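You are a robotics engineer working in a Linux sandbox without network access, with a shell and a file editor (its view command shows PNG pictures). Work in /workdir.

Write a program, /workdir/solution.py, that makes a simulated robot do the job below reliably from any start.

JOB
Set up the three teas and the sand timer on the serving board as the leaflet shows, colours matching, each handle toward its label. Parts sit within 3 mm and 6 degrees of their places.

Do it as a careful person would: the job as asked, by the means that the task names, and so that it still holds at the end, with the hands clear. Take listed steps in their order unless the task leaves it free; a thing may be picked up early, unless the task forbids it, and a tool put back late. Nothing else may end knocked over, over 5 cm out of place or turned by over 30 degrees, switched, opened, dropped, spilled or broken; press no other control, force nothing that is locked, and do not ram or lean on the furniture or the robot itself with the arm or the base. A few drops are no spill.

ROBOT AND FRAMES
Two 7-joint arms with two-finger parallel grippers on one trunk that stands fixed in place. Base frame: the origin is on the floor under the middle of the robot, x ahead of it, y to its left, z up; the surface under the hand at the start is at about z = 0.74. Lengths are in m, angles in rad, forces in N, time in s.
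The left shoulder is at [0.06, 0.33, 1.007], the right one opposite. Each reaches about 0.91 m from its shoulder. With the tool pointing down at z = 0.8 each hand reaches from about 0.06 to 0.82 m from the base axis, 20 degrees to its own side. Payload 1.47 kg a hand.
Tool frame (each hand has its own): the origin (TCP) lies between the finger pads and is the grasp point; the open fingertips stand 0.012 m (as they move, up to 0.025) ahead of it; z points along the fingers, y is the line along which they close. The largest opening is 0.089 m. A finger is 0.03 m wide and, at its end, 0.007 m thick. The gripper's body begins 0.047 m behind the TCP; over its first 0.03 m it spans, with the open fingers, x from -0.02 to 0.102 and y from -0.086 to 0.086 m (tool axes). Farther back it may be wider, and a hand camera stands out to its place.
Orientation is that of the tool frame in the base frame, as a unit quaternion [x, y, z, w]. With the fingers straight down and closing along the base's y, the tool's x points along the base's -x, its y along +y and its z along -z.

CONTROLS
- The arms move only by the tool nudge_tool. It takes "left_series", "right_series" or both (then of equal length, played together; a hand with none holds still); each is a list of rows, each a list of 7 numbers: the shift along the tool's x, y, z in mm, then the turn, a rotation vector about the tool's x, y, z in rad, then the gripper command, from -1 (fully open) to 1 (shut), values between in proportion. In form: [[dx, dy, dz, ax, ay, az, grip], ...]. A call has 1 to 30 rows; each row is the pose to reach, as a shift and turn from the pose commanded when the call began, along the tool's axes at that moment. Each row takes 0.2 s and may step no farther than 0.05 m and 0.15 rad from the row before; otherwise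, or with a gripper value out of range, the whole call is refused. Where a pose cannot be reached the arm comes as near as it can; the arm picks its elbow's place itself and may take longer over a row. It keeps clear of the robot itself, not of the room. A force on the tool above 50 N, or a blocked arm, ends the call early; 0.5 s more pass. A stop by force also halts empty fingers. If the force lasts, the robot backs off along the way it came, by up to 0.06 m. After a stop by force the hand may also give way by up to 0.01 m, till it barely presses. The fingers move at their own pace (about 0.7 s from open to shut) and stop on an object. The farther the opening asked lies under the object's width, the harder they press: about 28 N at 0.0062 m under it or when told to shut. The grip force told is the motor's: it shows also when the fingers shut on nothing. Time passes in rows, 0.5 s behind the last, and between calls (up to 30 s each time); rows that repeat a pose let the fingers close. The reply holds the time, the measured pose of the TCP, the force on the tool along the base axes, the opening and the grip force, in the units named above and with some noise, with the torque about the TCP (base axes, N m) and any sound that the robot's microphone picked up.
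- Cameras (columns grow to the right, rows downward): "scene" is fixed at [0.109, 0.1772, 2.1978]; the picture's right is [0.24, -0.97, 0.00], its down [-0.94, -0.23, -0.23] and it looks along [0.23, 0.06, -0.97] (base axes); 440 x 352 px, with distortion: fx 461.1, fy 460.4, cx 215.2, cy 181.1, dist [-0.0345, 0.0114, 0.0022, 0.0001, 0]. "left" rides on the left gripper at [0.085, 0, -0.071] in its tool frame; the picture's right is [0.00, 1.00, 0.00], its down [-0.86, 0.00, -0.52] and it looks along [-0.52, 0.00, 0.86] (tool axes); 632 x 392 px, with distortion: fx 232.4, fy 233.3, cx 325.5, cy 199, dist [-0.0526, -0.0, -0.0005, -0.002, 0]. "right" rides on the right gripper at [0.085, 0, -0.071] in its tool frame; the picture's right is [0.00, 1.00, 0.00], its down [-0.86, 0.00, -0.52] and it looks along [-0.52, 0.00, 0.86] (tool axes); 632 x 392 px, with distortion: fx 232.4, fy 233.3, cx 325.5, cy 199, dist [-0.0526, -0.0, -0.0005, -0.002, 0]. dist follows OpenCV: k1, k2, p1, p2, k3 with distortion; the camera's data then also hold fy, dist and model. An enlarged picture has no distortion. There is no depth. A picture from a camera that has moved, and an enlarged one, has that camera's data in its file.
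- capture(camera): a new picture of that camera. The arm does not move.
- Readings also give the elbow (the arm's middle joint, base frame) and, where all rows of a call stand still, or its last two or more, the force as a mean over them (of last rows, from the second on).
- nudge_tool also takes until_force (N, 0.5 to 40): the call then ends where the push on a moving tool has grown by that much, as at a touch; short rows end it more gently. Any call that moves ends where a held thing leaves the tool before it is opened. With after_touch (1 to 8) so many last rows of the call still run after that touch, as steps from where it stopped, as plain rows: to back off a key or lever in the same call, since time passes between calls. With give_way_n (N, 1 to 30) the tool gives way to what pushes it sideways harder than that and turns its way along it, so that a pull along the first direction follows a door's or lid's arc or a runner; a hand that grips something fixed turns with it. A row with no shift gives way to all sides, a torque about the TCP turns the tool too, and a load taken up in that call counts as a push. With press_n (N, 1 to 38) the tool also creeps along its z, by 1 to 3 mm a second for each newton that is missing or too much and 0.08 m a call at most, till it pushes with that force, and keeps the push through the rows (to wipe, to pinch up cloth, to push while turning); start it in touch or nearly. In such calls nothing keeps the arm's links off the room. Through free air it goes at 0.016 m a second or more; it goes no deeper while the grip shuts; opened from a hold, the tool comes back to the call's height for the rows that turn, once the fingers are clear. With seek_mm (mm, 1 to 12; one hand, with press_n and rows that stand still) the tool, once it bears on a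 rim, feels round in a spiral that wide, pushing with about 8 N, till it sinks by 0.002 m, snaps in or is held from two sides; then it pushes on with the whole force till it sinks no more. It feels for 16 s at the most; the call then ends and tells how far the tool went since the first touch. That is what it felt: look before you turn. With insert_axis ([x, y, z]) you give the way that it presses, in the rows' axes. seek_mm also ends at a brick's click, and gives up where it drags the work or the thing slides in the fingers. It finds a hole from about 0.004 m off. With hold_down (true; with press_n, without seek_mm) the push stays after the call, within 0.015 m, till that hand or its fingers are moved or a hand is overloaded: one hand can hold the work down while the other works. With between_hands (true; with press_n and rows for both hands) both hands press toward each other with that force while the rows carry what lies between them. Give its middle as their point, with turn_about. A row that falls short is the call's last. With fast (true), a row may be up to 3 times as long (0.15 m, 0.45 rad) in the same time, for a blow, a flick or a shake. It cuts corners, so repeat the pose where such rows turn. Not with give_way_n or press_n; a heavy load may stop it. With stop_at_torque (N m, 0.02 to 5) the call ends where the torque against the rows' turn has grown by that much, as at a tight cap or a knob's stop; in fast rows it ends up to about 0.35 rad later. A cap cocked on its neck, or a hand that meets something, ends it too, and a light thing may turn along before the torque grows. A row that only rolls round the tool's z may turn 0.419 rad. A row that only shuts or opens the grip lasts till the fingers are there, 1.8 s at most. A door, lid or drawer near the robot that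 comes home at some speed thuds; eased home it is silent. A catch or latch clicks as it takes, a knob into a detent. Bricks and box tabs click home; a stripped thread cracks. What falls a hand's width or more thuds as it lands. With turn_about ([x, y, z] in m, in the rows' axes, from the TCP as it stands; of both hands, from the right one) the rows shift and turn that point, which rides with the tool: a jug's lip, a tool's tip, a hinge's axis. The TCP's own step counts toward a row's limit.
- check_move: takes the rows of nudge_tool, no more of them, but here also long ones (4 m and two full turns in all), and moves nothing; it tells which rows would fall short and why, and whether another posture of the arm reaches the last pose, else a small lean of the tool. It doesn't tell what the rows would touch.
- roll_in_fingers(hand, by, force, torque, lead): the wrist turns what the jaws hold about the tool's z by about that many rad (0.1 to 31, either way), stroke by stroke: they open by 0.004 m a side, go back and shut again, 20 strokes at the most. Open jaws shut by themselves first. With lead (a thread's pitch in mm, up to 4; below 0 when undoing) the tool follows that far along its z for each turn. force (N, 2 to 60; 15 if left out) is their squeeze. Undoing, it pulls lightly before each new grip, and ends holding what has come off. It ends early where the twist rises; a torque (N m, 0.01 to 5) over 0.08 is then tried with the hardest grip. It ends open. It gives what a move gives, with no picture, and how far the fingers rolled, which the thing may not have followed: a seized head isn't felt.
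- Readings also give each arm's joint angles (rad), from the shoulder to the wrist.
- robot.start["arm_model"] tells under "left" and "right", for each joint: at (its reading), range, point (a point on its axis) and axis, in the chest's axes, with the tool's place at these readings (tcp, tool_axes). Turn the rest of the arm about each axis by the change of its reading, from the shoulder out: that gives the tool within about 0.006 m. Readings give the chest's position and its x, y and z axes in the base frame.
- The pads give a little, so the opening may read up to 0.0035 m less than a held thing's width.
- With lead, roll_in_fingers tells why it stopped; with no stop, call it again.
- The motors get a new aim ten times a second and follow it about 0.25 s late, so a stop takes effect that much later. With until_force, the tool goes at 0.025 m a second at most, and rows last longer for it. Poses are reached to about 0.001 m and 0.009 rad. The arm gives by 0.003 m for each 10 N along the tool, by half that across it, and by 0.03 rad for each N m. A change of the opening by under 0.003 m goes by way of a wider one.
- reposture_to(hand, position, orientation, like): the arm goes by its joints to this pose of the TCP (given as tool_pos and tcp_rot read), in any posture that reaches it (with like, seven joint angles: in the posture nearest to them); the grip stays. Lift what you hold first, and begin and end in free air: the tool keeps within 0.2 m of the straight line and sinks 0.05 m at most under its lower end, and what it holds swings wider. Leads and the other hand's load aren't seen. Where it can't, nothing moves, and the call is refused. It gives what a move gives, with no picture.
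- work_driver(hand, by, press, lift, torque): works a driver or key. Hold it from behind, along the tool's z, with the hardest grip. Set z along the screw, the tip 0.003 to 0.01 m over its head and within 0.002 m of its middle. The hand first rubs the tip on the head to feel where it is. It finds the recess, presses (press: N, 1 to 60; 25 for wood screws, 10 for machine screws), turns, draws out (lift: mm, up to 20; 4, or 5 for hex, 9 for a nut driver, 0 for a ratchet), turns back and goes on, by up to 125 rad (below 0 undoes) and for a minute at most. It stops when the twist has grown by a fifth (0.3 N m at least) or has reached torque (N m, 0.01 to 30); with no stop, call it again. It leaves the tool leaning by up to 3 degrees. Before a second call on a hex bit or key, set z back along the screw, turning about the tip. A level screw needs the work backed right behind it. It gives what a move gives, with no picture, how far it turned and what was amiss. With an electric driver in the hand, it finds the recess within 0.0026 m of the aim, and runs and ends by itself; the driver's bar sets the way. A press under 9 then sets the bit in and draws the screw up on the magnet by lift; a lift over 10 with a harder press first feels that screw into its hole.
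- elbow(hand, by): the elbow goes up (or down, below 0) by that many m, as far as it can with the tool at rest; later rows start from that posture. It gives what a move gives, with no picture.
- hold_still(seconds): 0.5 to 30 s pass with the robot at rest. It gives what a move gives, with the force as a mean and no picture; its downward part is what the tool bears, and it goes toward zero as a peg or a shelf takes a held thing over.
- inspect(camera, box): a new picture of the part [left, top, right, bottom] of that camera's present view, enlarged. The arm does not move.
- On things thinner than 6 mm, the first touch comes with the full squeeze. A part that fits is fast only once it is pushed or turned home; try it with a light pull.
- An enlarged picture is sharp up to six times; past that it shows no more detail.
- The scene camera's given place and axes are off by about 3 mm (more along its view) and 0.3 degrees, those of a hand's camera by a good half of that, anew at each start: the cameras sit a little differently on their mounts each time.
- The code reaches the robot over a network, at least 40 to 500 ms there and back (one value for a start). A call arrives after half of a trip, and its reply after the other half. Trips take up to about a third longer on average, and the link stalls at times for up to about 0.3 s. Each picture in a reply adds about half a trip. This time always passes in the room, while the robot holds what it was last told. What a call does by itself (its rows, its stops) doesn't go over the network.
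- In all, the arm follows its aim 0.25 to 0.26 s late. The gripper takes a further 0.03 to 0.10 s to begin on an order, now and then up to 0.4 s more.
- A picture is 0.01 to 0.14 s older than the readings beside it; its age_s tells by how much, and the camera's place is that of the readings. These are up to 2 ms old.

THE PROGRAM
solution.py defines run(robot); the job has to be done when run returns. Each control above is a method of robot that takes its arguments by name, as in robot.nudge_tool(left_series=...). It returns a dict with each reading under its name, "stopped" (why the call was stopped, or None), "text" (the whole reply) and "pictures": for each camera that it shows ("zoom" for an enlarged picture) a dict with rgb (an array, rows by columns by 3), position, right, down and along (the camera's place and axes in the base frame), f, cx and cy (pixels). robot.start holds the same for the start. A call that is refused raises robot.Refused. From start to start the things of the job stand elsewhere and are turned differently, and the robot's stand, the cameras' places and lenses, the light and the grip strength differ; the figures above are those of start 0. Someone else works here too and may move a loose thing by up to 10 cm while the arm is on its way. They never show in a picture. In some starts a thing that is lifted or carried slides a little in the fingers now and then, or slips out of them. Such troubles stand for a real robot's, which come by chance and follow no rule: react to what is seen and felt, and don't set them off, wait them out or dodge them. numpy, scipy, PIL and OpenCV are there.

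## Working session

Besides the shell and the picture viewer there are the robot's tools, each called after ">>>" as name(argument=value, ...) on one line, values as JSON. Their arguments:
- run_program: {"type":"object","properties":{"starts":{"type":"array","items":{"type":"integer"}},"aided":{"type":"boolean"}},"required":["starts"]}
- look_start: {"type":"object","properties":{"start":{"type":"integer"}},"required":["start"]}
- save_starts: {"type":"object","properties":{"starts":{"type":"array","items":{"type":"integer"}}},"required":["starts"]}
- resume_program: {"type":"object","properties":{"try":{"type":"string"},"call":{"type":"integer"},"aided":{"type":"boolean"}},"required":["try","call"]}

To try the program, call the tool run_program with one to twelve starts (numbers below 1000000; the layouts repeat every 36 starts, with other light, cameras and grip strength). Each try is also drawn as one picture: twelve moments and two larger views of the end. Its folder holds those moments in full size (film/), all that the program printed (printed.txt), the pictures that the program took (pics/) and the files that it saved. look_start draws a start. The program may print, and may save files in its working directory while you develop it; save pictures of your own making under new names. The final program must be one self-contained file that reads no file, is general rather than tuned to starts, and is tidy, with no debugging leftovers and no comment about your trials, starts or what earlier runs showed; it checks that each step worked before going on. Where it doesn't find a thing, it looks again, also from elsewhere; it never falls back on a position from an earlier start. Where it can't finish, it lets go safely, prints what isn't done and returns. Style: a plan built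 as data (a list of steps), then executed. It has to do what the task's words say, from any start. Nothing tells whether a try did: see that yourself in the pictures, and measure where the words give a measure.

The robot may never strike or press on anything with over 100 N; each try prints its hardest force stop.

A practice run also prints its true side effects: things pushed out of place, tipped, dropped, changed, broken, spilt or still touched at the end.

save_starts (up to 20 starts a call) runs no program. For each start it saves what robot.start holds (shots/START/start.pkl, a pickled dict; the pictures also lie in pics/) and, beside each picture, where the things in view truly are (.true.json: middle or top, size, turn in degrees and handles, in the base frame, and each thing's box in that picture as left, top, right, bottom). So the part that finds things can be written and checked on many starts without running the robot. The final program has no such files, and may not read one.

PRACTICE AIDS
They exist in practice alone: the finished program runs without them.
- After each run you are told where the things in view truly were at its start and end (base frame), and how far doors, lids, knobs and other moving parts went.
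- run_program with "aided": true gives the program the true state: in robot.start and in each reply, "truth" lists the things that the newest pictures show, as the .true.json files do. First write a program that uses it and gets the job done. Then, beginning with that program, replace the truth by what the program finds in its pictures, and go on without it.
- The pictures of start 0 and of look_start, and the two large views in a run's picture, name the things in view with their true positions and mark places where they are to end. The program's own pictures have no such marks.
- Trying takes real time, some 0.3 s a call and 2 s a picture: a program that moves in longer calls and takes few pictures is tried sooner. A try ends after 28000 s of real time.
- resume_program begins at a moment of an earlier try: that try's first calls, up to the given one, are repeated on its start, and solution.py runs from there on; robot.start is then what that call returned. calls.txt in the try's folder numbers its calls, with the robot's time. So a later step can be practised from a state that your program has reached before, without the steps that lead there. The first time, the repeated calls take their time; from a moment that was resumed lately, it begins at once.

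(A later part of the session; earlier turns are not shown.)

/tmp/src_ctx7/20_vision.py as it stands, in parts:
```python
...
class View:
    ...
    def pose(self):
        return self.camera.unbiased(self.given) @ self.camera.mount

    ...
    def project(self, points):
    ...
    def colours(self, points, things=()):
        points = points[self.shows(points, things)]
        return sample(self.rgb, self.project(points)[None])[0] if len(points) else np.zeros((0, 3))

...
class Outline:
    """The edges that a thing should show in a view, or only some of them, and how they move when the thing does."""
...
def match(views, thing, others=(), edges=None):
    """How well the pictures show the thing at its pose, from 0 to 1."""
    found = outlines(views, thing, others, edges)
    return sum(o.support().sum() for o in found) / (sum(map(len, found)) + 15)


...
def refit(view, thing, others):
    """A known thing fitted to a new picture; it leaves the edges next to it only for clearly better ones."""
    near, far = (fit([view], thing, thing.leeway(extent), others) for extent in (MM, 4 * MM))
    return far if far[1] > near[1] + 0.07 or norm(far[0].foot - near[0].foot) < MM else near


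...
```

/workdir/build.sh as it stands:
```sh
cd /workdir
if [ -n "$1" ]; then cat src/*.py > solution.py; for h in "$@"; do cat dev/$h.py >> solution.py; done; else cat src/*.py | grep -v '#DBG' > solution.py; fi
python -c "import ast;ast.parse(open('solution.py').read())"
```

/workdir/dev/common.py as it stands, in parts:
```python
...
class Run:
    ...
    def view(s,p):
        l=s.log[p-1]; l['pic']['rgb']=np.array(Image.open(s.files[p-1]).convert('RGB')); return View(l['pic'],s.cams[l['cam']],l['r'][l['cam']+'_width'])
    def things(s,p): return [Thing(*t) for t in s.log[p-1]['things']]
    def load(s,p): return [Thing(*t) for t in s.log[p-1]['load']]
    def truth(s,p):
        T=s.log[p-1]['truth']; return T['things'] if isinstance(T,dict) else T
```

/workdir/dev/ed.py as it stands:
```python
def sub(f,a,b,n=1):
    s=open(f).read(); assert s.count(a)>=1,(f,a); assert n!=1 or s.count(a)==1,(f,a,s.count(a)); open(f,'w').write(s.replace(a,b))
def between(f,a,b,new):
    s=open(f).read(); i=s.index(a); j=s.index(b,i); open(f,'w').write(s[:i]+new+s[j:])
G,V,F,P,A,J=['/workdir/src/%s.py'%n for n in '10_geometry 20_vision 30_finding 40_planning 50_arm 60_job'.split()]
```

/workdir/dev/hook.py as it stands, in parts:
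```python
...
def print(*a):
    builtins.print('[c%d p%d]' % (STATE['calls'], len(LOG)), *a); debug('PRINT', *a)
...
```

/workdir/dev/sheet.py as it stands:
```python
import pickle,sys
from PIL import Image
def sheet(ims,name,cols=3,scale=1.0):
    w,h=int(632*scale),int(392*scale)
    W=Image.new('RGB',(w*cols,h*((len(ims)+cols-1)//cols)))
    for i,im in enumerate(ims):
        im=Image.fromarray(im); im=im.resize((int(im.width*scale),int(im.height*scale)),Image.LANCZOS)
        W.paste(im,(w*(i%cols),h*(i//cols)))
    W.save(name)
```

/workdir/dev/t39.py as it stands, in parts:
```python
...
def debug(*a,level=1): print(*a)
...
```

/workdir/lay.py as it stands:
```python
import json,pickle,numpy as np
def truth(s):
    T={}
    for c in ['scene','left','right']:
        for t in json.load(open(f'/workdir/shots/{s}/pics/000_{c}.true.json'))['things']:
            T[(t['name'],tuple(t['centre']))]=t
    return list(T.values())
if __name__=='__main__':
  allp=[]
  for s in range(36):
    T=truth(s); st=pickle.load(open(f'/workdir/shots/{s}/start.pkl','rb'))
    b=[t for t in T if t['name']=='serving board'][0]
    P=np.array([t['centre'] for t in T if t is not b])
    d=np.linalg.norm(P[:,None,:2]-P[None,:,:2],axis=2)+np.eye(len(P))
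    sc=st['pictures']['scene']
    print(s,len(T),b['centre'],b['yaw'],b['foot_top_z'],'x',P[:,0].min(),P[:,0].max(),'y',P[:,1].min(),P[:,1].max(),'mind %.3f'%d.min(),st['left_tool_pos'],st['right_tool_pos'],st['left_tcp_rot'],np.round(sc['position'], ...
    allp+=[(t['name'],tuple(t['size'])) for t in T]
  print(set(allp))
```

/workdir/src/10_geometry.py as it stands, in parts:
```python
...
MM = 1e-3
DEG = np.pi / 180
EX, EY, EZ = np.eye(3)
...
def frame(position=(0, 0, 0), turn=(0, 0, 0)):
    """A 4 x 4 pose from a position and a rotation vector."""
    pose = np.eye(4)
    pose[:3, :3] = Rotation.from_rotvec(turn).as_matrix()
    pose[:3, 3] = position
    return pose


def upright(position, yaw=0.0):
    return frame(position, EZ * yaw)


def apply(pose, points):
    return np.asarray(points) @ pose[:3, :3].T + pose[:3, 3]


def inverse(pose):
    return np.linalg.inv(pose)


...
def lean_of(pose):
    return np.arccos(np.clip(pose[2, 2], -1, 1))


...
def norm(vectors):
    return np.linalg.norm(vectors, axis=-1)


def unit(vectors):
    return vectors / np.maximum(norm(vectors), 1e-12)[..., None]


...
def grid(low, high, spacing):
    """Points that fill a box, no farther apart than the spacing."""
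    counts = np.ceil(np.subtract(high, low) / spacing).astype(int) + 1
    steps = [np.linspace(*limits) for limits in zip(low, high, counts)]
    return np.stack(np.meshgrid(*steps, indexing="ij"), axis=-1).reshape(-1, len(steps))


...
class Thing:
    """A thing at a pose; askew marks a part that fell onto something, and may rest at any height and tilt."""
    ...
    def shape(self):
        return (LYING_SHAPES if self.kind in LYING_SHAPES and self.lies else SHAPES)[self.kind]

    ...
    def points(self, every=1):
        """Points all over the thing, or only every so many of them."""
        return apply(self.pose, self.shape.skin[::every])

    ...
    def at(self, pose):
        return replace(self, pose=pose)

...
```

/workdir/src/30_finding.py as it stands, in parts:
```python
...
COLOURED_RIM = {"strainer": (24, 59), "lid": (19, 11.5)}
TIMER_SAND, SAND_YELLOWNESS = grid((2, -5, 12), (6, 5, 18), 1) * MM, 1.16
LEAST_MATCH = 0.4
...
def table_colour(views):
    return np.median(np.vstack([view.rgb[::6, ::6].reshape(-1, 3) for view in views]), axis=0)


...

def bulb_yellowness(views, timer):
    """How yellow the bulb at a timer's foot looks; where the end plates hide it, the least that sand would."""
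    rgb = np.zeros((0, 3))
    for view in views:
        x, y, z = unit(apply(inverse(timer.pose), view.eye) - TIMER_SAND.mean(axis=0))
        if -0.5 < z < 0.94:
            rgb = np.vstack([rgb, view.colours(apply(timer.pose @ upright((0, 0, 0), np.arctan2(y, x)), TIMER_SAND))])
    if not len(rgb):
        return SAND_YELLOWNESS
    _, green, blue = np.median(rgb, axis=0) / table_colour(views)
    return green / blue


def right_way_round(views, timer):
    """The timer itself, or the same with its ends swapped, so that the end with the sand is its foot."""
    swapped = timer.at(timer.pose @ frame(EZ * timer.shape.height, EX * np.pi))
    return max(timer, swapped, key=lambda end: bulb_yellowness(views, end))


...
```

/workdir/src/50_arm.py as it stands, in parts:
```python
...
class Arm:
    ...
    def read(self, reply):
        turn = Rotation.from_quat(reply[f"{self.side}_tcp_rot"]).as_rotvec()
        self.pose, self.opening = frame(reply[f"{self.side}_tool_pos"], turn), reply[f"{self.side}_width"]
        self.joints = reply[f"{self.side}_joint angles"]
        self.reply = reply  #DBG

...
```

View /workdir/v/a.png

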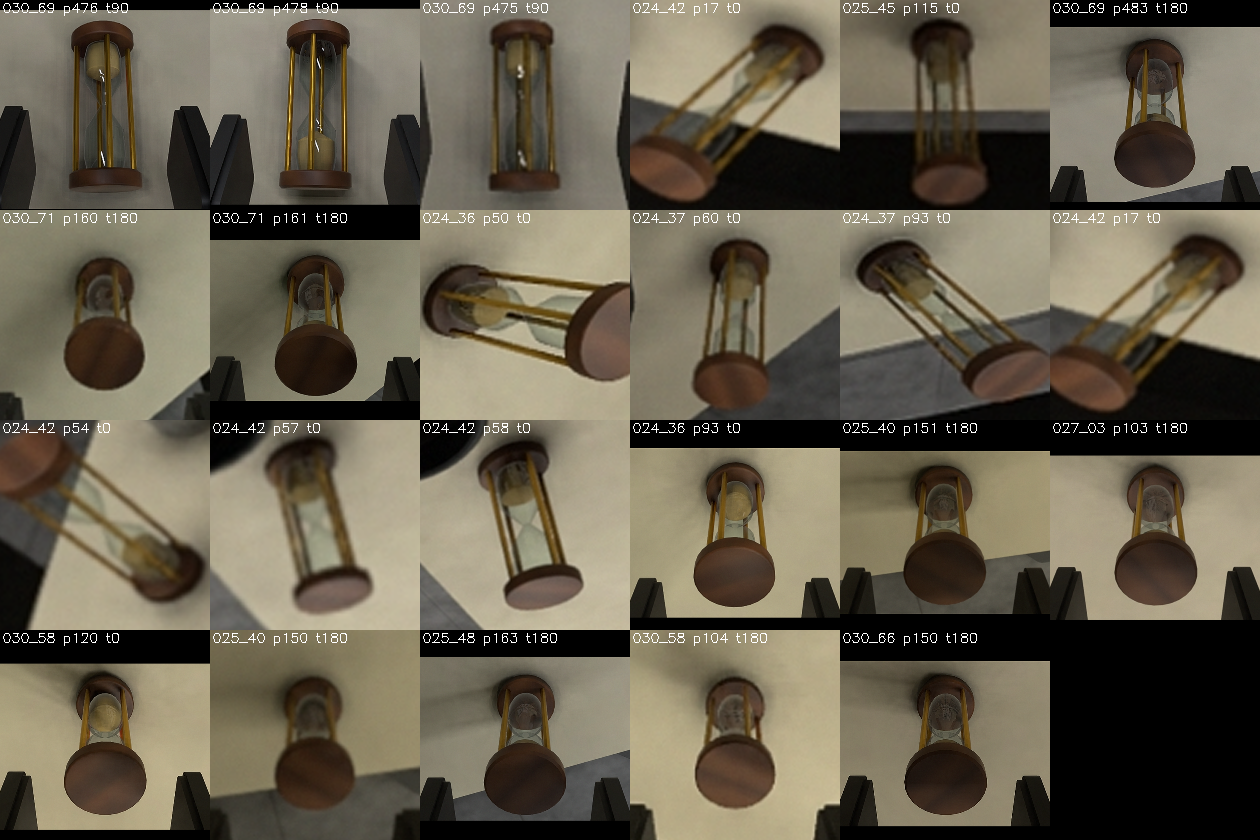

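```bash
cd /workdir/dev && cat > t54.py <<'E'
from common import *
from multiprocessing import Pool
PTS=grid((2,-6,12),(6,6,18),1)*MM
def samples(v,t):
    x,y,z=unit(apply(inverse(t.pose),v.eye)-PTS.mean(axis=0))
    return z, v.colours(apply(t.pose@upright((0,0,0),np.arctan2(y,x)),PTS))/table_colour([v])
def work(d):
    out=[]
    try: R=Run(d)
    except Exception as e: return out
    for p,l in enumerate(R.log,1):
        if not l['truth']: continue
        T=[t for t in R.truth(p) if t['name']=='sand timer']
        if not T: continue
        T=T[0]
        if T['tilt'] in (0,180) and abs(T['centre'][2]-.778)<.002: t=Thing('timer',upright((*T['centre'][:2],.74)))
        elif T['tilt']==90 and abs(T['centre'][2]-.756)<.002:
            c=[x for q in range(p,min(p+12,len(R.log))) for x in R.things(q) if x.kind=='timer' and x.lies and norm(x.middle-T['centre'])<.002]
            if not c: continue
            t=c[0]
        else: continue
        v=R.view(p); px=v.project(t.points(40))
        if (px<0).any() or (px>v.size).any(): continue
        oth=[x for x in R.things(p)+R.load(p) if x and x.kind!='timer']
        if Outline(v,t,oth).share<.9: continue
        sw=t.at(t.pose @ frame(EZ * t.shape.height, EX * np.pi))
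        if T['tilt']==180: t,sw=sw,t
        out.append((d,p,T['tilt'],np.ptp(px,axis=0).min(),samples(v,t),samples(v,sw)))
    return out
ds=[os.path.basename(d) for d in sorted(glob.glob('/workdir/runs/0[23]*')) if os.path.exists(d+'/log.pkl') and os.path.basename(d)[:3] in ('030','028','027','025','024','021','022','023')]
A=sum(Pool(2).map(work,ds),[]); pickle.dump(A,open('/tmp/sand2.pkl','wb'))
E
OMP_NUM_THREADS=1 python t54.py; cat > t55.py <<'E'
import pickle,numpy as np
np.set_printoptions(suppress=True,precision=2,linewidth=200)
A=pickle.load(open('/tmp/sand2.pkl','rb'))
for q in (.5,.25,.15):
  print('quantile',q)
  f=lambda s:np.quantile(s[1][:,1]/s[1][:,2],q)
  for lo,hi in ((-.7,-.5),(-.5,0),(0,.6),(.6,.8),(.8,.9),(.9,.94),(.94,.96),(.96,.97),(.97,.98)):
    S=[f(x[4]) for x in A if x[2]!=90 and lo<=x[4][0]<hi and x[3]>60]; O=[f(x[5]) for x in A if x[2]!=90 and lo<=x[5][0]<hi and x[3]>60]
    print('  ',lo,hi,'sand',len(S),np.percentile(S,[0,5,50]) if S else '','empty',len(O),np.percentile(O,[50,95,100]) if O else '')
  L=[x for x in A if x[2]==90 and abs(x[4][0])<.5]
  for near in (0,1):
    a=np.array([(f(x[4]),f(x[5])) for x in L if (x[3]>60)==near]); print('   lying near',near,len(a),'hi',np.percentile(a.max(1),[0,5,50]),'lo',np.percentile(a.min(1),[50,95,100]),'margin',np.percentile(np.ptp(a,axis=1),[0,5,50]),'swaps',[(x[0],x[1]) for x in L if (x[3]>60)==near and f(x[4])<f(x[5])][:8])
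E
python t55.py
```

```text
quantile 0.5
   -0.7 -0.5 sand 0  empty 17 [1.33 1.46 1.47]
   -0.5 0 sand 0  empty 21 [1.07 1.31 1.32]
   0 0.6 sand 14 [1.34 1.37 1.39] empty 0 
   0.6 0.8 sand 26 [1.17 1.19 1.34] empty 0 
   0.8 0.9 sand 68 [1.24 1.27 1.34] empty 6 [1.03 1.1  1.11]
   0.9 0.94 sand 12 [1.29 1.3  1.35] empty 2 [1.01 1.01 1.02]
   0.94 0.96 sand 1 [1.3 1.3 1.3] empty 0 
   0.96 0.97 sand 2 [1.37 1.37 1.37] empty 1 [1.07 1.07 1.07]
   0.97 0.98 sand 0  empty 0 
   lying near 0 45 hi [1.19 1.28 1.37] lo [1.2  1.42 1.48] margin [0.   0.02 0.24] swaps [('025_start40', 135), ('025_start40', 136), ('025_start40', 137), ('025_start40', 144), ('025_start40', 145), ('025_start45', 265), ('025_start48', 143), ('025_start48', 144)]
   lying near 1 28 hi [1.31 1.31 1.36] lo [1.06 1.31 1.4 ] margin [0.01 0.05 0.3 ] swaps [('023_start9', 33), ('025_start40', 146), ('025_start48', 142), ('025_start48', 153), ('025_start48', 158), ('030_start42', 110), ('030_start42', 112), ('030_start58', 98)]
quantile 0.25
   -0.7 -0.5 sand 0  empty 17 [1.06 1.13 1.14]
   -0.5 0 sand 0  empty 21 [1.02 1.09 1.13]
   0 0.6 sand 14 [1.23 1.25 1.32] empty 0 
   0.6 0.8 sand 26 [1.12 1.14 1.26] empty 0 
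   0.8 0.9 sand 68 [1.19 1.2  1.29] empty 6 [1.   1.06 1.07]
   0.9 0.94 sand 12 [1.21 1.21 1.29] empty 2 [0.99 0.99 0.99]
   0.94 0.96 sand 1 [1.26 1.26 1.26] empty 0 
   0.96 0.97 sand 2 [1.32 1.32 1.32] empty 1 [1.03 1.03 1.03]
   0.97 0.98 sand 0  empty 0 
   lying near 0 45 hi [1.07 1.12 1.28] lo [1.05 1.19 1.28] margin [0.09 0.11 0.25] swaps [('025_start40', 135), ('025_start40', 136), ('025_start40', 137), ('025_start40', 144), ('025_start40', 145), ('025_start48', 143), ('025_start48', 144), ('025_start48', 148)]
   lying near 1 28 hi [1.21 1.23 1.31] lo [1.01 1.08 1.19] margin [0.16 0.17 0.29] swaps [('025_start40', 146), ('025_start48', 142), ('025_start48', 153), ('025_start48', 158), ('030_start42', 110), ('030_start53', 110), ('030_start58', 98), ('030_start66', 143)]
quantile 0.15
   -0.7 -0.5 sand 0  empty 17 [1.01 1.09 1.12]
   -0.5 0 sand 0  empty 21 [1.   1.08 1.09]
   0 0.6 sand 14 [1.17 1.21 1.29] empty 0 
   0.6 0.8 sand 26 [1.03 1.1  1.22] empty 0 
   0.8 0.9 sand 68 [1.14 1.16 1.26] empty 6 [0.99 1.03 1.04]
   0.9 0.94 sand 12 [1.17 1.18 1.26] empty 2 [0.97 0.98 0.98]
   0.94 0.96 sand 1 [1.17 1.17 1.17] empty 0 
   0.96 0.97 sand 2 [1.28 1.28 1.29] empty 1 [1.01 1.01 1.01]
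   0.97 0.98 sand 0  empty 0 
   lying near 0 45 hi [1.03 1.06 1.24] lo [1.01 1.15 1.19] margin [0.03 0.08 0.22] swaps [('025_start40', 135), ('025_start40', 136), ('025_start40', 137), ('025_start40', 144), ('025_start40', 145), ('025_start48', 143), ('025_start48', 144), ('025_start48', 148)]
   lying near 1 28 hi [1.14 1.15 1.26] lo [0.99 1.05 1.09] margin [0.14 0.16 0.26] swaps [('025_start40', 146), ('025_start48', 142), ('025_start48', 153), ('025_start48', 158), ('030_start42', 110), ('030_start53', 110), ('030_start58', 98), ('030_start66', 143)]/workdir/dev/t55.py:6: RuntimeWarning: divide by zero encountered in divide
  f=lambda s:np.quantile(s[1][:,1]/s[1][:,2],q)
```

```bash
cd /workdir/dev && python - <<'E'
from ed import *
sub(F,"grid((2, -5, 12), (6, 5, 18), 1) * MM, 1.16","grid((2, -6, 12), (6, 6, 18), 1) * MM, 1.1")
between(F,"def bulb_yellowness","def right_way_round",'''def bulb_yellowness(views, timer):
    """How yellow the bulb at a timer's foot looks beside the brass posts; if it is hidden, the least for sand."""
    rgb = np.zeros((0, 3))
    for view in views:
        x, y, z = unit(apply(inverse(timer.pose), view.eye) - TIMER_SAND.mean(axis=0))
        if -0.5 < z < 0.97:
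            rgb = np.vstack([rgb, view.colours(apply(timer.pose @ upright((0, 0, 0), np.arctan2(y, x)), TIMER_SAND))])
    if not len(rgb):
        return SAND_YELLOWNESS
    _, green, blue = (rgb.clip(1) / table_colour(views)).T
    return np.quantile(green / blue, 0.25)


''')
E
cat > t56.py <<'E'
from common import *
import re
from multiprocessing import Pool
def work(d):
    out=[]
    try: R=Run(d)
    except Exception: return out
    L=open(R.dir+'/debug.txt').read().split('\n')
    for i,l in enumerate(L):
        m=re.match(r' ?\[c\d+ p(\d+) .*timer moved',l)
        if not m or not any(w in L[i+1] for w in ('pre-grasp','other end')): continue
        p=int(m.group(1)); v=R.view(p); t=[t for t in R.things(p) if t.kind=='timer'][0]; t=refit(v,t,[])[0]
        sw=t.at(t.pose @ frame(EZ * t.shape.height, EX * np.pi)); T=[x for x in (R.truth(p) if R.log[p-1]['truth'] else []) if x['name']=='sand timer']
        out.append('%s p%d lean %3.0f true %s z %.3f foot %.2f top %.2f %s'%(d,p,lean_of(t.pose)/DEG,T and T[0]['tilt'],unit(apply(inverse(t.pose),v.eye)-TIMER_SAND.mean(0))[2],bulb_yellowness([v],t),bulb_yellowness([v],sw),'SWAP' if right_way_round([v],t) is not t else ''))
    return out
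ds=[os.path.basename(d) for d in sorted(glob.glob('/workdir/runs/0[123]*')) if os.path.exists(d+'/log.pkl') and os.path.basename(d)[:3]>='014']
print('\n'.join(sum(Pool(2).map(work,ds),[])))
E
OMP_NUM_THREADS=1 python t56.py; grep -n "def table_colour" -A8 ../src/*.py
```

```text
015_start13 p112 lean   0 true 0 z 0.873 foot 1.29 top 1.10 
015_start33 p106 lean   0 true 0 z 0.953 foot 1.25 top 1.10 
015_start4 p90 lean   0 true 0 z 0.899 foot 1.20 top 1.10 
015_start9 p95 lean   0 true 0 z 0.900 foot 1.29 top 1.10 
016_start10 p95 lean   0 true 0 z 0.879 foot 1.24 top 1.10 
016_start12 p97 lean   0 true 0 z 0.896 foot 1.29 top 1.10 
016_start16 p96 lean   0 true 0 z 0.984 foot 1.10 top 1.10 
016_start20 p94 lean   0 true 0 z 0.959 foot 1.27 top 1.10 
016_start22 p90 lean   0 true 0 z 0.897 foot 1.23 top 1.10 
016_start32 p95 lean   0 true 0 z 0.874 foot 1.28 top 1.10 
016_start5 p91 lean   0 true 0 z 0.893 foot 1.25 top 1.10 
016_start8 p96 lean   0 true 0 z 0.989 foot 1.10 top 1.10 
017_start38 p102 lean   0 true 0 z 0.895 foot 1.25 top 1.10 
017_start39 p90 lean   0 true 0 z 0.900 foot 1.26 top 1.10 
017_start43 p91 lean   0 true 0 z 0.892 foot 1.29 top 1.10 
017_start47 p90 lean   0 true 0 z 0.898 foot 1.30 top 1.10 
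017_start50 p96 lean   0 true 0 z 0.878 foot 1.25 top 1.10 
017_start51 p90 lean   0 true 0 z 0.879 foot 1.29 top 1.10 
017_start54 p101 lean   0 true 0 z 0.895 foot 1.26 top 1.10 
017_start55 p90 lean   0 true 0 z 0.969 foot 1.28 top 1.10 
017_start57 p91 lean   0 true 0 z 0.898 foot 1.26 top 1.10 
017_start59 p96 lean   0 true 0 z 0.956 foot 1.31 top 1.10 
017_start60 p101 lean   0 true 0 z 0.900 foot 1.25 top 1.10 
017_start61 p93 lean   0 true 0 z 0.892 foot 1.23 top 1.10 
019_start43 p53 lean   0 true 0 z 0.895 foot 1.30 top 1.10 
020_start43 p103 lean   0 true 0 z 0.894 foot 1.31 top 1.10 
020_start54 p122 lean   0 true 0 z 0.898 foot 1.26 top 1.10 
021_start62 p326 lean   0 true 0 z 0.923 foot 1.30 top 1.10 
021_start63 p260 lean   0 true 0 z 0.896 foot 1.27 top 1.10 
021_start64 p190 lean   0 true 0 z 0.900 foot 1.26 top 1.10 
021_start65 p263 lean   0 true 0 z 0.895 foot 1.36 top 1.10 
021_start72 p253 lean   0 true 0 z 0.922 foot 1.25 top 1.10 
021_start72 p266 lean   1 true 0 z 0.896 foot 1.20 top 1.10 
021_start73 p306 lean   0 true 0 z 0.893 foot 1.24 top 1.10 
021_start73 p311 lean   0 true 0 z 0.893 foot 1.21 top 1.10 
021_start78 p240 lean   0 true 0 z 0.894 foot 1.31 top 1.10 
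022_start0 p23 lean   0 true 0 z 0.683 foot 1.24 top 0.99 
022_start0 p30 lean   0 true 0 z 0.697 foot 1.24 top 1.06 
022_start6 p16 lean   0 true 0 z 0.694 foot 1.26 top 0.91 
022_start6 p23 lean   0 true 0 z 0.696 foot 1.24 top 1.00 
023_start6 p16 lean   0 true 0 z 0.686 foot 1.35 top 0.99 
023_start6 p23 lean   0 true 0 z 0.698 foot 1.23 top 1.00 
023_start9 p23 lean   0 true 0 z 0.675 foot 1.34 top 1.09 
023_start9 p30 lean   0 true 0 z 0.706 foot 1.28 top 1.10 
024_start36 p93 lean   0 true 0 z 0.874 foot 1.29 top 1.10 
024_start37 p97 lean   0 true 0 z 0.897 foot 1.27 top 1.10 
024_start42 p114 lean   0 true 0 z 0.899 foot 1.27 top 1.10 
024_start53 p105 lean   0 true 0 z 0.969 foot 1.33 top 1.10 
024_start66 p96 lean   0 true 0 z 0.896 foot 1.27 top 1.10 
024_start67 p97 lean   0 true 0 z 0.876 foot 1.33 top 1.10 
024_start70 p93 lean   0 true 0 z 0.894 foot 1.25 top 1.10 
024_start70 p98 lean   0 true 0 z 0.863 foot 1.22 top 1.10 
024_start71 p94 lean   0 true 0 z 0.892 foot 1.24 top 1.10 
025_start40 p120 lean   0 true 0 z 0.901 foot 1.23 top 1.10 
025_start40 p133 lean  90 true 90 z 0.420 foot 1.35 top 1.02 
025_start40 p146 lean  90 true 90 z 0.412 foot 1.06 top 1.25 SWAP
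025_start40 p151 lean   0 true 180 z 0.883 foot 1.06 top 1.10 SWAP
025_start41 p128 lean   0 true 0 z 0.898 foot 1.22 top 1.10 
025_start44 p185 lean   0 true 0 z 0.989 foot 1.10 top 1.10 
025_start45 p263 lean   0 true 0 z 0.902 foot 1.33 top 1.10 
025_start45 p276 lean  90 true 90 z 0.917 foot 1.27 top 1.10 
025_start45 p281 lean  90 true 90 z 0.418 foot 1.34 top 1.00 
025_start45 p286 lean   0 true 0 z 0.886 foot 1.23 top 1.10 
025_start46 p157 lean   0 true 0 z 0.877 foot 1.28 top 1.10 
025_start46 p162 lean   0 true 0 z 0.880 foot 1.27 top 1.10 
025_start48 p140 lean   0 true 0 z 0.894 foot 1.24 top 1.10 
025_start48 p153 lean  90 true 90 z 0.415 foot 1.03 top 1.32 SWAP
025_start48 p158 lean  90 true 90 z 0.418 foot 1.04 top 1.28 SWAP
025_start48 p163 lean   0 true 180 z 0.878 foot 1.01 top 1.10 SWAP
027_start103 p98 lean   0 true 0 z 0.906 foot 1.29 top 1.10 
027_start103 p103 lean   0 true 180 z 0.904 foot 0.99 top 1.10 SWAP
027_start107 p97 lean   0 true 0 z 0.896 foot 1.23 top 1.10 
027_start109 p97 lean   0 true 0 z 0.895 foot 1.24 top 1.10 
027_start109 p111 lean   0 true 0 z 0.892 foot 1.28 top 1.10 
028_start42 p124 lean   0 true 0 z 0.999 foot 1.10 top 1.10 
028_start42 p129 lean   0 true 0 z 0.873 foot 1.23 top 1.10 
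028_start42 p142 lean  90 true 90 z 0.416 foot 1.35 top 1.02 
028_start42 p147 lean   0 true 0 z 0.858 foot 1.19 top 1.10 
028_start53 p109 lean   0 true 0 z 1.000 foot 1.10 top 1.10 
028_start53 p114 lean   0 true 0 z 0.970 foot 1.35 top 1.10 
028_start66 p103 lean   0 true 0 z 0.998 foot 1.10 top 1.10 
028_start66 p108 lean   0 true 0 z 0.875 foot 1.30 top 1.10 
028_start71 p105 lean   0 true 0 z 0.999 foot 1.10 top 1.10 
030_start42 p105 lean   0 true 0 z 1.000 foot 1.10 top 1.10 
030_start42 p110 lean  90 true 90 z 0.419 foot 1.04 top 1.30 SWAP
030_start42 p122 lean  90 true 90 z 0.424 foot 1.31 top 0.98 
030_start42 p134 lean  90 true 90 z 0.407 foot 1.31 top 0.99 
030_start42 p139 lean   0 true 0 z 0.884 foot 1.21 top 1.10 
030_start53 p105 lean   0 true 0 z 1.000 foot 1.10 top 1.10 
030_start53 p110 lean  90 true 90 z 0.411 foot 1.14 top 1.35 SWAP
030_start53 p117 lean   0 true 180 z 0.969 foot 1.04 top 1.10 SWAP
030_start58 p93 lean   0 true 0 z 1.000 foot 1.10 top 1.10 
030_start58 p98 lean  90 true 90 z 0.332 foot 1.05 top 1.31 SWAP
030_start58 p105 lean   0 true 180 z 0.903 foot 0.99 top 1.10 SWAP
030_start58 p107 lean 180 true 180 z -0.340 foot 1.17 top 0.99 
030_start58 p112 lean  90 true 90 z 0.430 foot 1.30 top 1.00 
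030_start58 p120 lean   0 true 0 z 0.901 foot 1.22 top 1.10 
030_start66 p138 lean   0 true 0 z 1.000 foot 1.10 top 1.10 
030_start66 p143 lean  90 true 90 z 0.264 foot 1.01 top 1.30 SWAP
030_start66 p150 lean   0 true 180 z 0.898 foot 0.98 top 1.10 SWAP
030_start66 p152 lean 180 true 180 z -0.319 foot 1.71 top 0.98 
030_start66 p157 lean  90 true 90 z 0.318 foot 1.39 top 1.03 
030_start66 p162 lean   0 true 0 z 0.881 foot 1.29 top 1.10 
030_start69 p457 lean   0 true 0 z 0.997 foot 1.10 top 1.10 
030_start69 p462 lean  90 true 90 z 0.170 foot 0.99 top 1.28 SWAP
030_start69 p469 lean   0 true 180 z 0.858 foot 0.97 top 1.10 SWAP
030_start69 p471 lean 180 true 180 z -0.988 foot 1.10 top 1.10 
030_start69 p476 lean  90 true 90 z 0.425 foot 1.39 top 1.00 
030_start69 p478 lean  90 true 90 z 0.377 foot 1.06 top 1.37 SWAP
030_start69 p483 lean   0 true 180 z 0.841 foot 0.99 top 1.10 SWAP
030_start71 p144 lean   0 true 0 z 0.999 foot 1.10 top 1.10 
030_start71 p149 lean  90 true 90 z 0.877 foot 1.02 top 1.10 SWAP
030_start71 p154 lean  90 true 90 z 0.420 foot 1.00 top 1.28 SWAP
030_start71 p161 lean   0 true 180 z 0.891 foot 1.03 top 1.10 SWAP
030_start71 p163 lean 180 true 180 z -0.992 foot 1.10 top 1.10 
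030_start71 p168 lean  90 true 90 z 0.414 foot 1.32 top 1.00 
030_start71 p173 lean   0 true 0 z 0.888 foot 1.25 top 1.10 
../src/30_finding.py:105:def table_colour(views):
../src/30_finding.py-106-    return np.median(np.vstack([view.rgb[::6, ::6].reshape(-1, 3) for view in views]), axis=0)
../src/30_finding.py-107-
../src/30_finding.py-108-
../src/30_finding.py-109-def colour_name(rgb, table):
../src/30_finding.py-110-    """Which tea colour some pixels have, under the light that the table's colour tells."""
../src/30_finding.py-111-    if len(rgb) < 5:
../src/30_finding.py-112-        return None
../src/30_finding.py-113-    red, green, _ = np.median(rgb, axis=0) / table
```

```bash
cd /workdir && cp -r src /tmp/src_ctx8 && sh build.sh && awk 'length>120' solution.py; python /tmp/unused.py; wc -l solution.py; grep -n -i "debug\|truth\|open(\|DBG" solution.py; sed -n 1,215p solution.py
```

```text
['__len__', 'run']
edges {'eye'}
hides {'eye'}
undefined top self
1863 solution.py
"""Sets up three teas and a sand timer on the serving board, in the leaflet's order.

The hand cameras find every thing by fitting its outline to the edges in their pictures. Each step
of the plan takes one part, measures how it hangs in the fingers, sets it on its seat by touch and
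looks whether it sits right. Lengths are in metres, except in the tables marked as millimetres.
"""
import contextlib
import functools
import itertools
from collections import Counter
from dataclasses import dataclass, replace

import cv2
import numpy as np
from scipy.interpolate import CubicSpline
from scipy.ndimage import maximum_filter
from scipy.optimize import least_squares, linear_sum_assignment
from scipy.spatial.transform import Rotation

MM = 1e-3
DEG = np.pi / 180
EX, EY, EZ = np.eye(3)
AZIMUTHS = np.arange(0, 360, 10) * DEG
TABLE_Z = 0.74


# ---------------------------------------------------------------- frames

def frame(position=(0, 0, 0), turn=(0, 0, 0)):
    """A 4 x 4 pose from a position and a rotation vector."""
    pose = np.eye(4)
    pose[:3, :3] = Rotation.from_rotvec(turn).as_matrix()
    pose[:3, 3] = position
    return pose


def upright(position, yaw=0.0):
    return frame(position, EZ * yaw)


def apply(pose, points):
    return np.asarray(points) @ pose[:3, :3].T + pose[:3, 3]


def inverse(pose):
    return np.linalg.inv(pose)


def shifted(pose, shift):
    return frame(shift) @ pose


def displaced(pose, twist, pivot):
    """The pose shifted by twist[:3] and turned by twist[3:] about a pivot."""
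    return frame(pivot + twist[:3], twist[3:]) @ shifted(pose, -pivot)


def turn_of(pose):
    return Rotation.from_matrix(pose[:3, :3]).as_rotvec()


def yaw_of(pose):
    return np.arctan2(pose[1, 0] - pose[0, 1], pose[0, 0] + pose[1, 1])


def lean_of(pose):
    return np.arccos(np.clip(pose[2, 2], -1, 1))


def wrap(angle):
    return (angle + np.pi) % (2 * np.pi) - np.pi


def norm(vectors):
    return np.linalg.norm(vectors, axis=-1)


def unit(vectors):
    return vectors / np.maximum(norm(vectors), 1e-12)[..., None]


def slide(direction, extent):
    """A freedom of a fit: a shift of up to that extent along a direction."""
    return np.r_[direction, 0, 0, 0] * extent


def swivel(axis, extent):
    """A freedom of a fit: a turn of up to that angle about an axis."""
    return np.r_[0, 0, 0, axis] * extent


def on_plane(extent):
    return [slide(EX, extent), slide(EY, extent)]


# ---------------------------------------------------------------- shapes

def circle(radius, height, count=48, centre=(0, 0)):
    """Points on a level circle and their tangents, as rows of six numbers."""
    angle = np.arange(count) * 2 * np.pi / count
    cos, sin, zero = np.cos(angle), np.sin(angle), np.zeros(count)
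    return np.c_[centre[0] + radius * cos, centre[1] + radius * sin, height + zero, -sin, cos, zero]


def polyline(corners, spacing):
    """Points along straight pieces and their tangents, as rows of six numbers."""
    rows = []
    for start, end in itertools.pairwise(np.asarray(corners, float)):
        count = max(1, round(norm(end - start) / spacing))
        share = (np.arange(count)[:, None] + 0.5) / count
        rows.append(np.c_[start + share * (end - start), np.tile(unit(end - start), (count, 1))])
    return np.vstack(rows)


class RoundShape:
    """A turned part with its foot at the origin; all arguments are (radius, height) in mm.

    hull is its profile, rims are the circles that show as edges, bands those that show only from
    near, flanks the cones whose silhouette shows, and handle is the middle line of a tube on the side of -y.
    """
    TUBE = 2.9 * MM

    def __init__(self, hull, rims, bands=(), flanks=(), handle=()):
        self.hull = np.array(hull) * MM
        self.radius, self.height = self.hull.max(axis=0)
        self.rims = np.vstack([circle(r * MM, z * MM, 48 if r > 10 else 20) for r, z in rims])
        self.bands = [circle(r * MM, z * MM) for r, z in bands]
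        self.flanks = np.array(flanks) * MM
        profile = polyline([(0, 0, 0), *[(r, 0, z) for r, z in self.hull], (0, 0, self.height)], 1.4 * MM)
        self.skin = np.vstack([circle(r, z, int(r / (0.22 * MM)) + 1)[:, :3] for r, _, z in profile[:, :3]])
        if handle:
            curve = CubicSpline(np.linspace(0, 1, len(handle)), [(0, -r * MM, z * MM) for r, z in handle])
            self.handle = polyline(curve(np.linspace(0, 1, 61)), 1)
            tube = [self.handle[:, :3] + np.array(side) * self.TUBE for side in itertools.product((-1, 0, 1), repeat=3)]
            self.skin = np.vstack([self.skin, *tube])

    def edges(self, eye):
        edge_on = abs(unit(eye - EZ * self.height / 2)[2]) < 0.4
        rows = [self.rims[::3 if edge_on else 1], *(self.bands if norm(eye) < 0.26 else [])]
        for (r0, z0), (r1, z1) in self.flanks:
            cos = (r0 + (r1 - r0) / (z1 - z0) * (eye[2] - z0)) / max(norm(eye[:2]), 1e-6)
            if abs(cos) < 0.95:
                for angle in np.arctan2(eye[1], eye[0]) + np.array([-1, 1]) * np.arccos(cos):
                    out = np.array([np.cos(angle), np.sin(angle), 0])
                    rows.append(polyline([out * r0 + EZ * z0, out * r1 + EZ * z1], 4 * MM))
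        return np.vstack(rows)

    def handle_edges(self, eye):
        middle, tangents = self.handle[:, :3], self.handle[:, 3:]
        across = unit(np.cross(tangents, eye - middle))
        rows = np.vstack([np.c_[middle + side * self.TUBE * across, tangents] for side in (-1, 1)])
        apart = norm(np.cross(unit(rows[:, :3] - eye)[:, None], middle - eye)).min(axis=1)
        return rows[apart > 0.93 * self.TUBE]

    def hides(self, points, eye):
        """Which points (in the part's frame) the part covers from that eye."""
        ray = unit(eye - points)
        nearest = ((EZ * self.height / 2 - points) * ray).sum(axis=1)
        along = np.maximum(nearest - 0.06, 0)[:, None] + np.arange(1, 120, 1.5) * MM
        probe = points[:, None] + ray[:, None] * along[..., None]
        wall = np.interp(probe[..., 2], self.hull[:, 1], self.hull[:, 0], left=0)
        return ((norm(probe[..., :2]) < wall - 0.5 * MM) & (probe[..., 2] < self.height - 1.5 * MM)).any(axis=1)


class FlatShape:
    """A thing whose edges are the same from every side; skin holds points all over its upper face."""
    height = 0.0

    def __init__(self, skin, *rows):
        self.skin, self.rows = skin, np.vstack(rows)

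    def edges(self, eye):
        return self.rows

    def hides(self, points, eye):
        return np.zeros(len(points), bool)


def grid(low, high, spacing):
    """Points that fill a box, no farther apart than the spacing."""
    counts = np.ceil(np.subtract(high, low) / spacing).astype(int) + 1
    steps = [np.linspace(*limits) for limits in zip(low, high, counts)]
    return np.stack(np.meshgrid(*steps, indexing="ij"), axis=-1).reshape(-1, len(steps))


def rectangle(half_x, half_y, height):
    return [(i * half_x, j * half_y, height) for i, j in ((-1, -1), (1, -1), (1, 1), (-1, 1), (-1, -1))]


BOARD_HALF = np.array([180, 70]) * MM
BOARD_FLOOR, BOARD_TOP = 12 * MM, 20 * MM
TEA_RINGS = np.array([(-125, 16), (-30, 16), (65, 16)]) * MM
TIMER_RING = np.array([143, 16]) * MM
LABEL_Y = -52 * MM
LEAFLET_HALF, LEAFLET_DEPTH, LEAFLET_HEIGHT = 210 * MM, 151 * MM, 267 * MM


def on_leaflet(x, up):
    """A point on the leaflet's face, which leans back from the origin; up runs from 0 to 1."""
    return x, up * LEAFLET_DEPTH, np.interp(up, [0, 1], [3 * MM, LEAFLET_HEIGHT])


TIMER_PROFILE = dict(hull=[(16, 0), (16, 6), (11, 6.1), (11, 69.9), (16, 70), (16, 76)],
                     rims=[(15.9, 75.55), (15.9, 70.25), (15.9, 6.1), (15.9, 1)])
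LID_HULL = [(21, 0), (21, 6.9), (27, 7), (27, 10.4), (7, 13), (7, 27)]
LYING_LEAN = {"glass": 87.6 * DEG, "strainer": 78.5 * DEG, "timer": 90 * DEG, "lid": 141 * DEG}
LYING_SHAPES = {"timer": RoundShape(**TIMER_PROFILE, flanks=[((r, 8), (r, 68)) for r in (10.6, 11, 13, 13.4)]),
                "lid": RoundShape(LID_HULL, rims=[(26.75, 10.4), (26.75, 7.4), (20.9, 0.3)])}
SHAPES = {
    "holder": RoundShape(
        hull=[(30, 0), (30, 3), (23, 9), (23, 12), (29, 16), (29, 62), (29.8, 64)],
        rims=[(29.8, 62.4), (28.6, 62.4), (30, 1)], flanks=[((29, 18), (29, 60))],
        bands=[(28.85, 56.2), (29.05, 55), (28.9, 23.85), (29.1, 22.6), (28.85, 16.45)],
        handle=[(29.8, 53.2), (41.4, 59.3), (47.5, 59.6), (55.7, 53.8), (56.4, 43.3), (54.3, 34.9), (42.7, 25.7),
                (29.7, 25.5)]),
```

```bash
cd /workdir && cat src/20_vision.py | grep -v '#DBG'
```

```text
# ---------------------------------------------------------------- pictures

def contrast_field(rgb):
    """The structure tensor (xx, xy, yy) of a colour picture, relative to its local brightness."""
    red, green, blue = cv2.split(cv2.GaussianBlur(rgb, (0, 0), 0.7))
    grey = (red + green + blue) / 3
    layers = cv2.merge([grey, 1.2 * (red - green), (red + green) / 2 - blue])
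    light = 8 * (cv2.GaussianBlur(grey, (0, 0), 6) + 25)[..., None]
    dx, dy = cv2.Sobel(layers, -1, 1, 0) / light, cv2.Sobel(layers, -1, 0, 1) / light
    return cv2.merge([(dx * dx).sum(axis=2), (dx * dy).sum(axis=2), (dy * dy).sum(axis=2)])


def direction_field(tensor, noise):
    """Edge directions as doubled angles, with a length from 0 (no edge) to 1 (a clear edge)."""
    xx, xy, yy = cv2.split(tensor)
    return cv2.merge([xx - yy, 2 * xy]) / (xx + yy + np.float32(noise ** 2))[..., None]


def sample(image, pixels, method=cv2.INTER_LINEAR):
    """The picture's values at pixels of shape (rows, columns, 2)."""
    return cv2.remap(image, pixels.astype(np.float32), None, method)


def given_pose(picture):
    axes = np.column_stack([picture[name] for name in ("right", "down", "along")])
    return frame(picture["position"], Rotation.from_matrix(axes).as_rotvec())


class Camera:
    """The errors of a hand camera's given poses: bias is fixed in the base frame, mount rides with the hand."""

    def __init__(self):
        self.on_hand, self.bias, self.mount = CAMERA_ON_HAND, np.eye(4), np.eye(4)
        self.rows, self.gaps = [np.eye(3, 6, 3)], [np.zeros((3, 2))]

    def compare(self, given, hand):
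        """Learns the bias, and the given pose on the hand, from the tool's pose at the time of a picture."""
        expected = hand @ CAMERA_ON_HAND
        self.rows.append(np.c_[np.eye(3), hand[:3, :3]])
        self.gaps.append(np.c_[(given - expected)[:3, 3], turn_of(given @ inverse(expected))])
        bias, offset = np.split(np.linalg.lstsq(np.vstack(self.rows), np.vstack(self.gaps), rcond=None)[0], 2)
        self.bias, self.on_hand = frame(*bias.T), displaced(CAMERA_ON_HAND, offset.T.ravel(), CAMERA_AT)

    def unbiased(self, given):
        pose = np.eye(4)
        pose[:3, :3], pose[:3, 3] = self.bias[:3, :3].T @ given[:3, :3], (given - self.bias)[:3, 3]
        return pose


class View:
    """A hand camera's picture, taken with the fingers at some opening."""

    def __init__(self, picture, camera, opening):
        self.given, self.camera, self.opening = given_pose(picture), camera, opening
        self.focus = np.array([picture["f"], picture.get("fy", picture["f"])])
        self.centre = np.array([picture["cx"], picture["cy"]])
        self.distortion = picture.get("dist", (0, 0, 0, 0, 0))
        self.rgb = picture["rgb"].astype(np.float32)
        self.size = np.array(self.rgb.shape[1::-1])
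        self.tensor = contrast_field(self.rgb)
        self.strength = np.sqrt(self.tensor[..., 0] + self.tensor[..., 2])
        self.noise = max(3 * float(np.percentile(self.strength, 35)), 0.012)
        self.kept, self.blurred = np.ones_like(self.strength), {}

    def directions(self, blur):
        blur = round(blur, 1)
        if blur not in self.blurred:
            self.blurred[blur] = cv2.GaussianBlur(direction_field(self.tensor, self.noise), (0, 0), blur)
        return self.blurred[blur]

    @property
    def pose(self):
        return self.camera.unbiased(self.given) @ self.camera.mount

    @property
    def hand(self):
        return self.camera.unbiased(self.given) @ inverse(self.camera.on_hand)

    @property
    def eye(self):
        return self.pose[:3, 3]

    def project(self, points):
        local = apply(inverse(self.pose), points)
        x, y = np.moveaxis(np.clip(local[..., :2] / np.maximum(local[..., 2:], 1e-3), -2, 2), -1, 0)
        k1, k2, p1, p2, k3 = self.distortion
        if k1:
            r2 = np.minimum(x * x + y * y, 4)
            radial = 1 + r2 * (k1 + r2 * (k2 + r2 * k3))
            x, y = (x * radial + 2 * p1 * x * y + p2 * (r2 + 2 * x * x),
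                    y * radial + 2 * p2 * x * y + p1 * (r2 + 2 * y * y))
        return np.stack([x, y], axis=-1) * self.focus + self.centre

    def frames(self, pixels, margin=3):
        return ((pixels > margin) & (pixels < self.size - 1 - margin)).all(axis=-1)

    def behind_hand(self, points):
        """Which points the fingers or the palm cover."""
        local = inverse(self.hand)
        eye, boxes = apply(local, self.eye), hand_boxes(self.opening)[:-2]
        ray = (apply(local, points) - eye)[:, None] + 1e-9
        low, high = (boxes[:, 0] - MM - eye) / ray, (boxes[:, 1] + MM - eye) / ray
        enter, leave = np.minimum(low, high).max(axis=2), np.maximum(low, high).min(axis=2)
        return ((enter < leave) & (enter < 1) & (leave > 0)).any(axis=1)

    def shows(self, points, things=()):
        """Which points lie in the picture, covered neither by the hand nor by one of the things."""
        seen = self.frames(self.project(points))
        seen[seen] = ~self.behind_hand(points[seen])
        rays = unit(points - self.eye)
        for thing in things:
            near = seen & (norm(np.cross(rays, thing.middle - self.eye)) < 0.06)
            if near.any():
                seen[near] = ~thing.hides(points[near], self.eye)
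        return seen

    def colours(self, points, things=()):
        points = points[self.shows(points, things)]
        return sample(self.rgb, self.project(points)[None])[0] if len(points) else np.zeros((0, 3))

    def wipe(self, things, earlier=None):
        """Wipes out the edges of some things, and those that an earlier picture from the same place had too."""
        old = np.zeros_like(self.strength)
        if earlier:
            corners = [view.project(circle(0.2, TABLE_Z, 4, self.eye)[:, :3]) for view in (earlier, self)]
            clear = earlier.strength * earlier.kept * (earlier.strength > earlier.noise)
            old = cv2.warpPerspective(clear, cv2.getPerspectiveTransform(*np.float32(corners)), self.size)
        for thing in things:
            columns, rows = self.project(thing.points()).clip(0, self.size - 1).astype(int).T
            old[rows, columns] = np.inf
        self.kept[maximum_filter(old, 5) > 0.7 * self.strength] = 0
        self.tensor, self.blurred = self.tensor * self.kept[..., None], {}

    def rectified(self, corner, cell, shape, height):
        """The edge directions laid on a level plane (rows along x, columns along y), and where they are valid."""
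        rows, columns = np.indices(shape, dtype=np.float32)
        points = np.dstack([corner[0] + cell * rows, corner[1] + cell * columns, np.full(shape, height)])
        pixels = self.project(points).astype(np.float32)
        valid = self.frames(pixels)
        coarse = self.behind_hand(points[::4, ::4].reshape(-1, 3)).reshape(points[::4, ::4].shape[:2])
        valid &= ~np.kron(maximum_filter(coarse, 3), np.ones((4, 4), bool))[:shape[0], :shape[1]]
        rgb = cv2.remap(self.rgb, pixels, None, cv2.INTER_LINEAR, borderMode=cv2.BORDER_REPLICATE)
        return direction_field(contrast_field(rgb), self.noise) * (valid * sample(self.kept, pixels))[..., None], valid


class Outline:
    """The edges that a thing should show in a view, or only some of them, and how they move when the thing does."""

    def __init__(self, view, thing, others=(), edges=None):
        eye = apply(inverse(thing.pose), view.eye)
        rows = (edges or thing.shape.edges)(eye)
        rows = rows[~thing.shape.hides(rows[:, :3], eye)]
        points, tangents = apply(thing.pose, rows[:, :3]), rows[:, 3:] @ thing.pose[:3, :3].T
        seen = view.shows(points, others)
        self.view, self.points, self.share = view, points[seen], seen.mean() if len(seen) else 0.0
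        self.pixels = view.project(self.points)
        along = unit(view.project(self.points + 1e-4 * tangents[seen]) - self.pixels)
        self.normals = along[:, ::-1] * (-1, 1)
        self.doubled = np.c_[self.normals[:, 0] ** 2 - self.normals[:, 1] ** 2, 2 * self.normals.prod(axis=1)]

    def __len__(self):
        return len(self.points)

    def flow(self, twists, pivot):
        """Pixel shifts, of shape (twists, points, 2), that the twists give."""
        speed = twists[:, None, :3] + np.cross(twists[:, None, 3:], self.points - pivot)
        return (self.view.project(self.points + 0.01 * speed) - self.pixels) / 0.01

    def slopes(self, twists, pivot):
        """Pixel shifts along the normals, of shape (points, twists), that the twists give."""
        return (self.flow(twists, pivot) * self.normals).sum(axis=2).T

    def support(self, shifts=0.0, blur=0.6):
        """How clearly each point, moved by the shifts, lies on an edge of its own direction."""
        pixels = (self.pixels + shifts).reshape(-1, len(self), 2)
        return (sample(self.view.directions(blur), pixels) * self.doubled).sum(axis=2)

    def offsets(self, reach):
        """The distance in pixels along each normal to the nearest clear edge, NaN where there is none."""
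        steps = np.arange(-reach, reach + 0.05, 0.1)
        pixels = self.pixels[:, None] + self.normals[:, None] * steps[:, None]
        xx, xy, yy = np.moveaxis(sample(self.view.tensor, pixels, cv2.INTER_CUBIC), -1, 0)
        nx, ny = self.normals.T[..., None]
        across = xx * nx * nx + 2 * xy * nx * ny + yy * ny * ny
        peak = (across == maximum_filter(across, (1, 7))) & (across > 0.75 * (xx + yy))
        peak &= across > (0.7 * self.view.noise) ** 2
        peak[:, [0, -1]] = False
        best = np.argmax(peak * np.abs(across) ** 0.25 * np.exp(-(steps / reach) ** 2), axis=1)
        return np.where(peak.any(axis=1), steps[best], np.nan)


def outlines(views, thing, others=(), edges=None):
    found = [Outline(view, thing, others, edges) for view in views]
    return [outline for outline in found if len(outline) >= 10]


def match(views, thing, others=(), edges=None):
    """How well the pictures show the thing at its pose, from 0 to 1."""
    found = outlines(views, thing, others, edges)
    return sum(o.support().sum() for o in found) / (sum(map(len, found)) + 15)


def solve_robustly(rows, offsets, taken):
    """The step that brings model edges onto seen edges, with little weight on strays.

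    A spring pulls each freedom back against what was taken of it; it decides where the edges tell little.
    """
    rows, offsets = rows[np.isfinite(offsets)], offsets[np.isfinite(offsets)]
    step, spring = np.zeros(len(taken)), 15 * np.eye(len(taken))
    for scale in (2.0, 1.0, 0.6, 0.5, 0.5):
        weighted = rows.T / (1 + ((offsets - rows @ step) / scale) ** 2)
        step = np.linalg.solve(weighted @ rows + spring, weighted @ offsets - spring @ taken)
    return step


def search(views, thing, freedoms, others=()):
    """The thing moved, within its freedoms, to about where the pictures support it best."""
    twists, scale = np.array(freedoms), 1.0
    trials = np.random.default_rng(0).uniform(-1, 1, (min(25 * 3 ** len(twists), 1500), len(twists)))
    trials[0] = 0
    while found := outlines(views, thing, others):
        flows = [outline.flow(twists * scale, thing.top) for outline in found]
        spreads = [np.sqrt((flow ** 2).sum(axis=2).mean(axis=1).max()) for flow in flows]
        score = sum(outline.support(np.tensordot(trials, flow, 1), max(0.6, spread / 9)).sum(axis=1)
                    for outline, flow, spread in zip(found, flows, spreads))
        best = trials[np.argmax(score * (1 - 0.03 * norm(trials) ** 2))]
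        thing = thing.at(displaced(thing.pose, best @ twists * scale, thing.top))
        if max(spreads) < 2.5:
            break
        scale *= 0.3 if len(twists) < 3 else 0.5
    return thing


def refine(views, thing, freedoms, others=(), edges=None, reaches=(2.5, 1.5, 1.2)):
    """The thing moved, within its freedoms, exactly onto the edges nearby."""
    twists, taken = np.array(freedoms), np.zeros(len(freedoms))
    for reach in reaches:
        found = outlines(views, thing, others, edges)
        if not found:
            break
        rows = np.vstack([o.slopes(twists, thing.top) for o in found])
        offsets = np.concatenate([o.offsets(reach) for o in found])
        step = solve_robustly(rows, offsets, taken)
        taken += step
        thing = thing.at(displaced(thing.pose, step @ twists, thing.top))
    return thing


def fit(views, thing, freedoms, others=()):
    """The thing fitted to the pictures, and how well they show it there."""
    thing = refine(views, search(views, thing, freedoms, others), freedoms, others)
    return thing, match(views, thing, others)


def refit(view, thing, others):
    """A known thing fitted to a new picture; it leaves the edges next to it only for clearly better ones."""
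    near, far = (fit([view], thing, thing.leeway(extent), others) for extent in (MM, 4 * MM))
    return far if far[1] > near[1] + 0.07 or norm(far[0].foot - near[0].foot) < MM else near


def fit_handle(views, thing, others=(), span=np.pi):
    """The holder turned about its axis, by up to span, to where its handle shows, and how well."""
    def turned(angle):
        return thing.at(thing.pose @ upright((0, 0, 0), angle))

    handle = thing.shape.handle_edges
    angles = np.linspace(-span, span, 2 * min(round(span / (0.5 * DEG)), 90) + 1)
    best = turned(max(angles, key=lambda angle: match(views, turned(angle), others, handle)))
    best = refine(views, best, [swivel(thing.pose[:3, 2], 3 * DEG)], others, handle)
    return best, match(views, best, others, handle)


def fit_load(view, load):
    """A held part fitted to a picture; it may have slid along the pads, or turned between them."""
    closing = view.hand[:3, 1]

    def freedoms(along, sinking, pitching):
        return [slide(unit(np.cross(closing, EZ)), along), slide(closing, MM), slide(EZ, sinking),
                swivel(closing, pitching)]

    def fitted(guess, searched):
        found = refine([view], search([view], guess, searched), slight, reaches=(4, 3, 2, 1.5, 1.2))
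        return found, match([view], found)

    def credit(found, score):
        return score - 0.05 - 0.01 * lean_of(found.pose @ inverse(load.pose)) / DEG

    slight = freedoms(2 * MM, MM, DEG)
    kept = fitted(load, slight[:2])
    if kept[1] > 0.72:
        return kept
    guesses = [load.at(shifted(load.pose, -EZ * sunk * MM)) for sunk in range(-4, 33, 4)]
    slid = max((fitted(guess, freedoms(5 * MM, 3 * MM, 7 * DEG)) for guess in guesses), key=lambda pair: credit(*pair))
    return slid if credit(*slid) > kept[1] else kept
```

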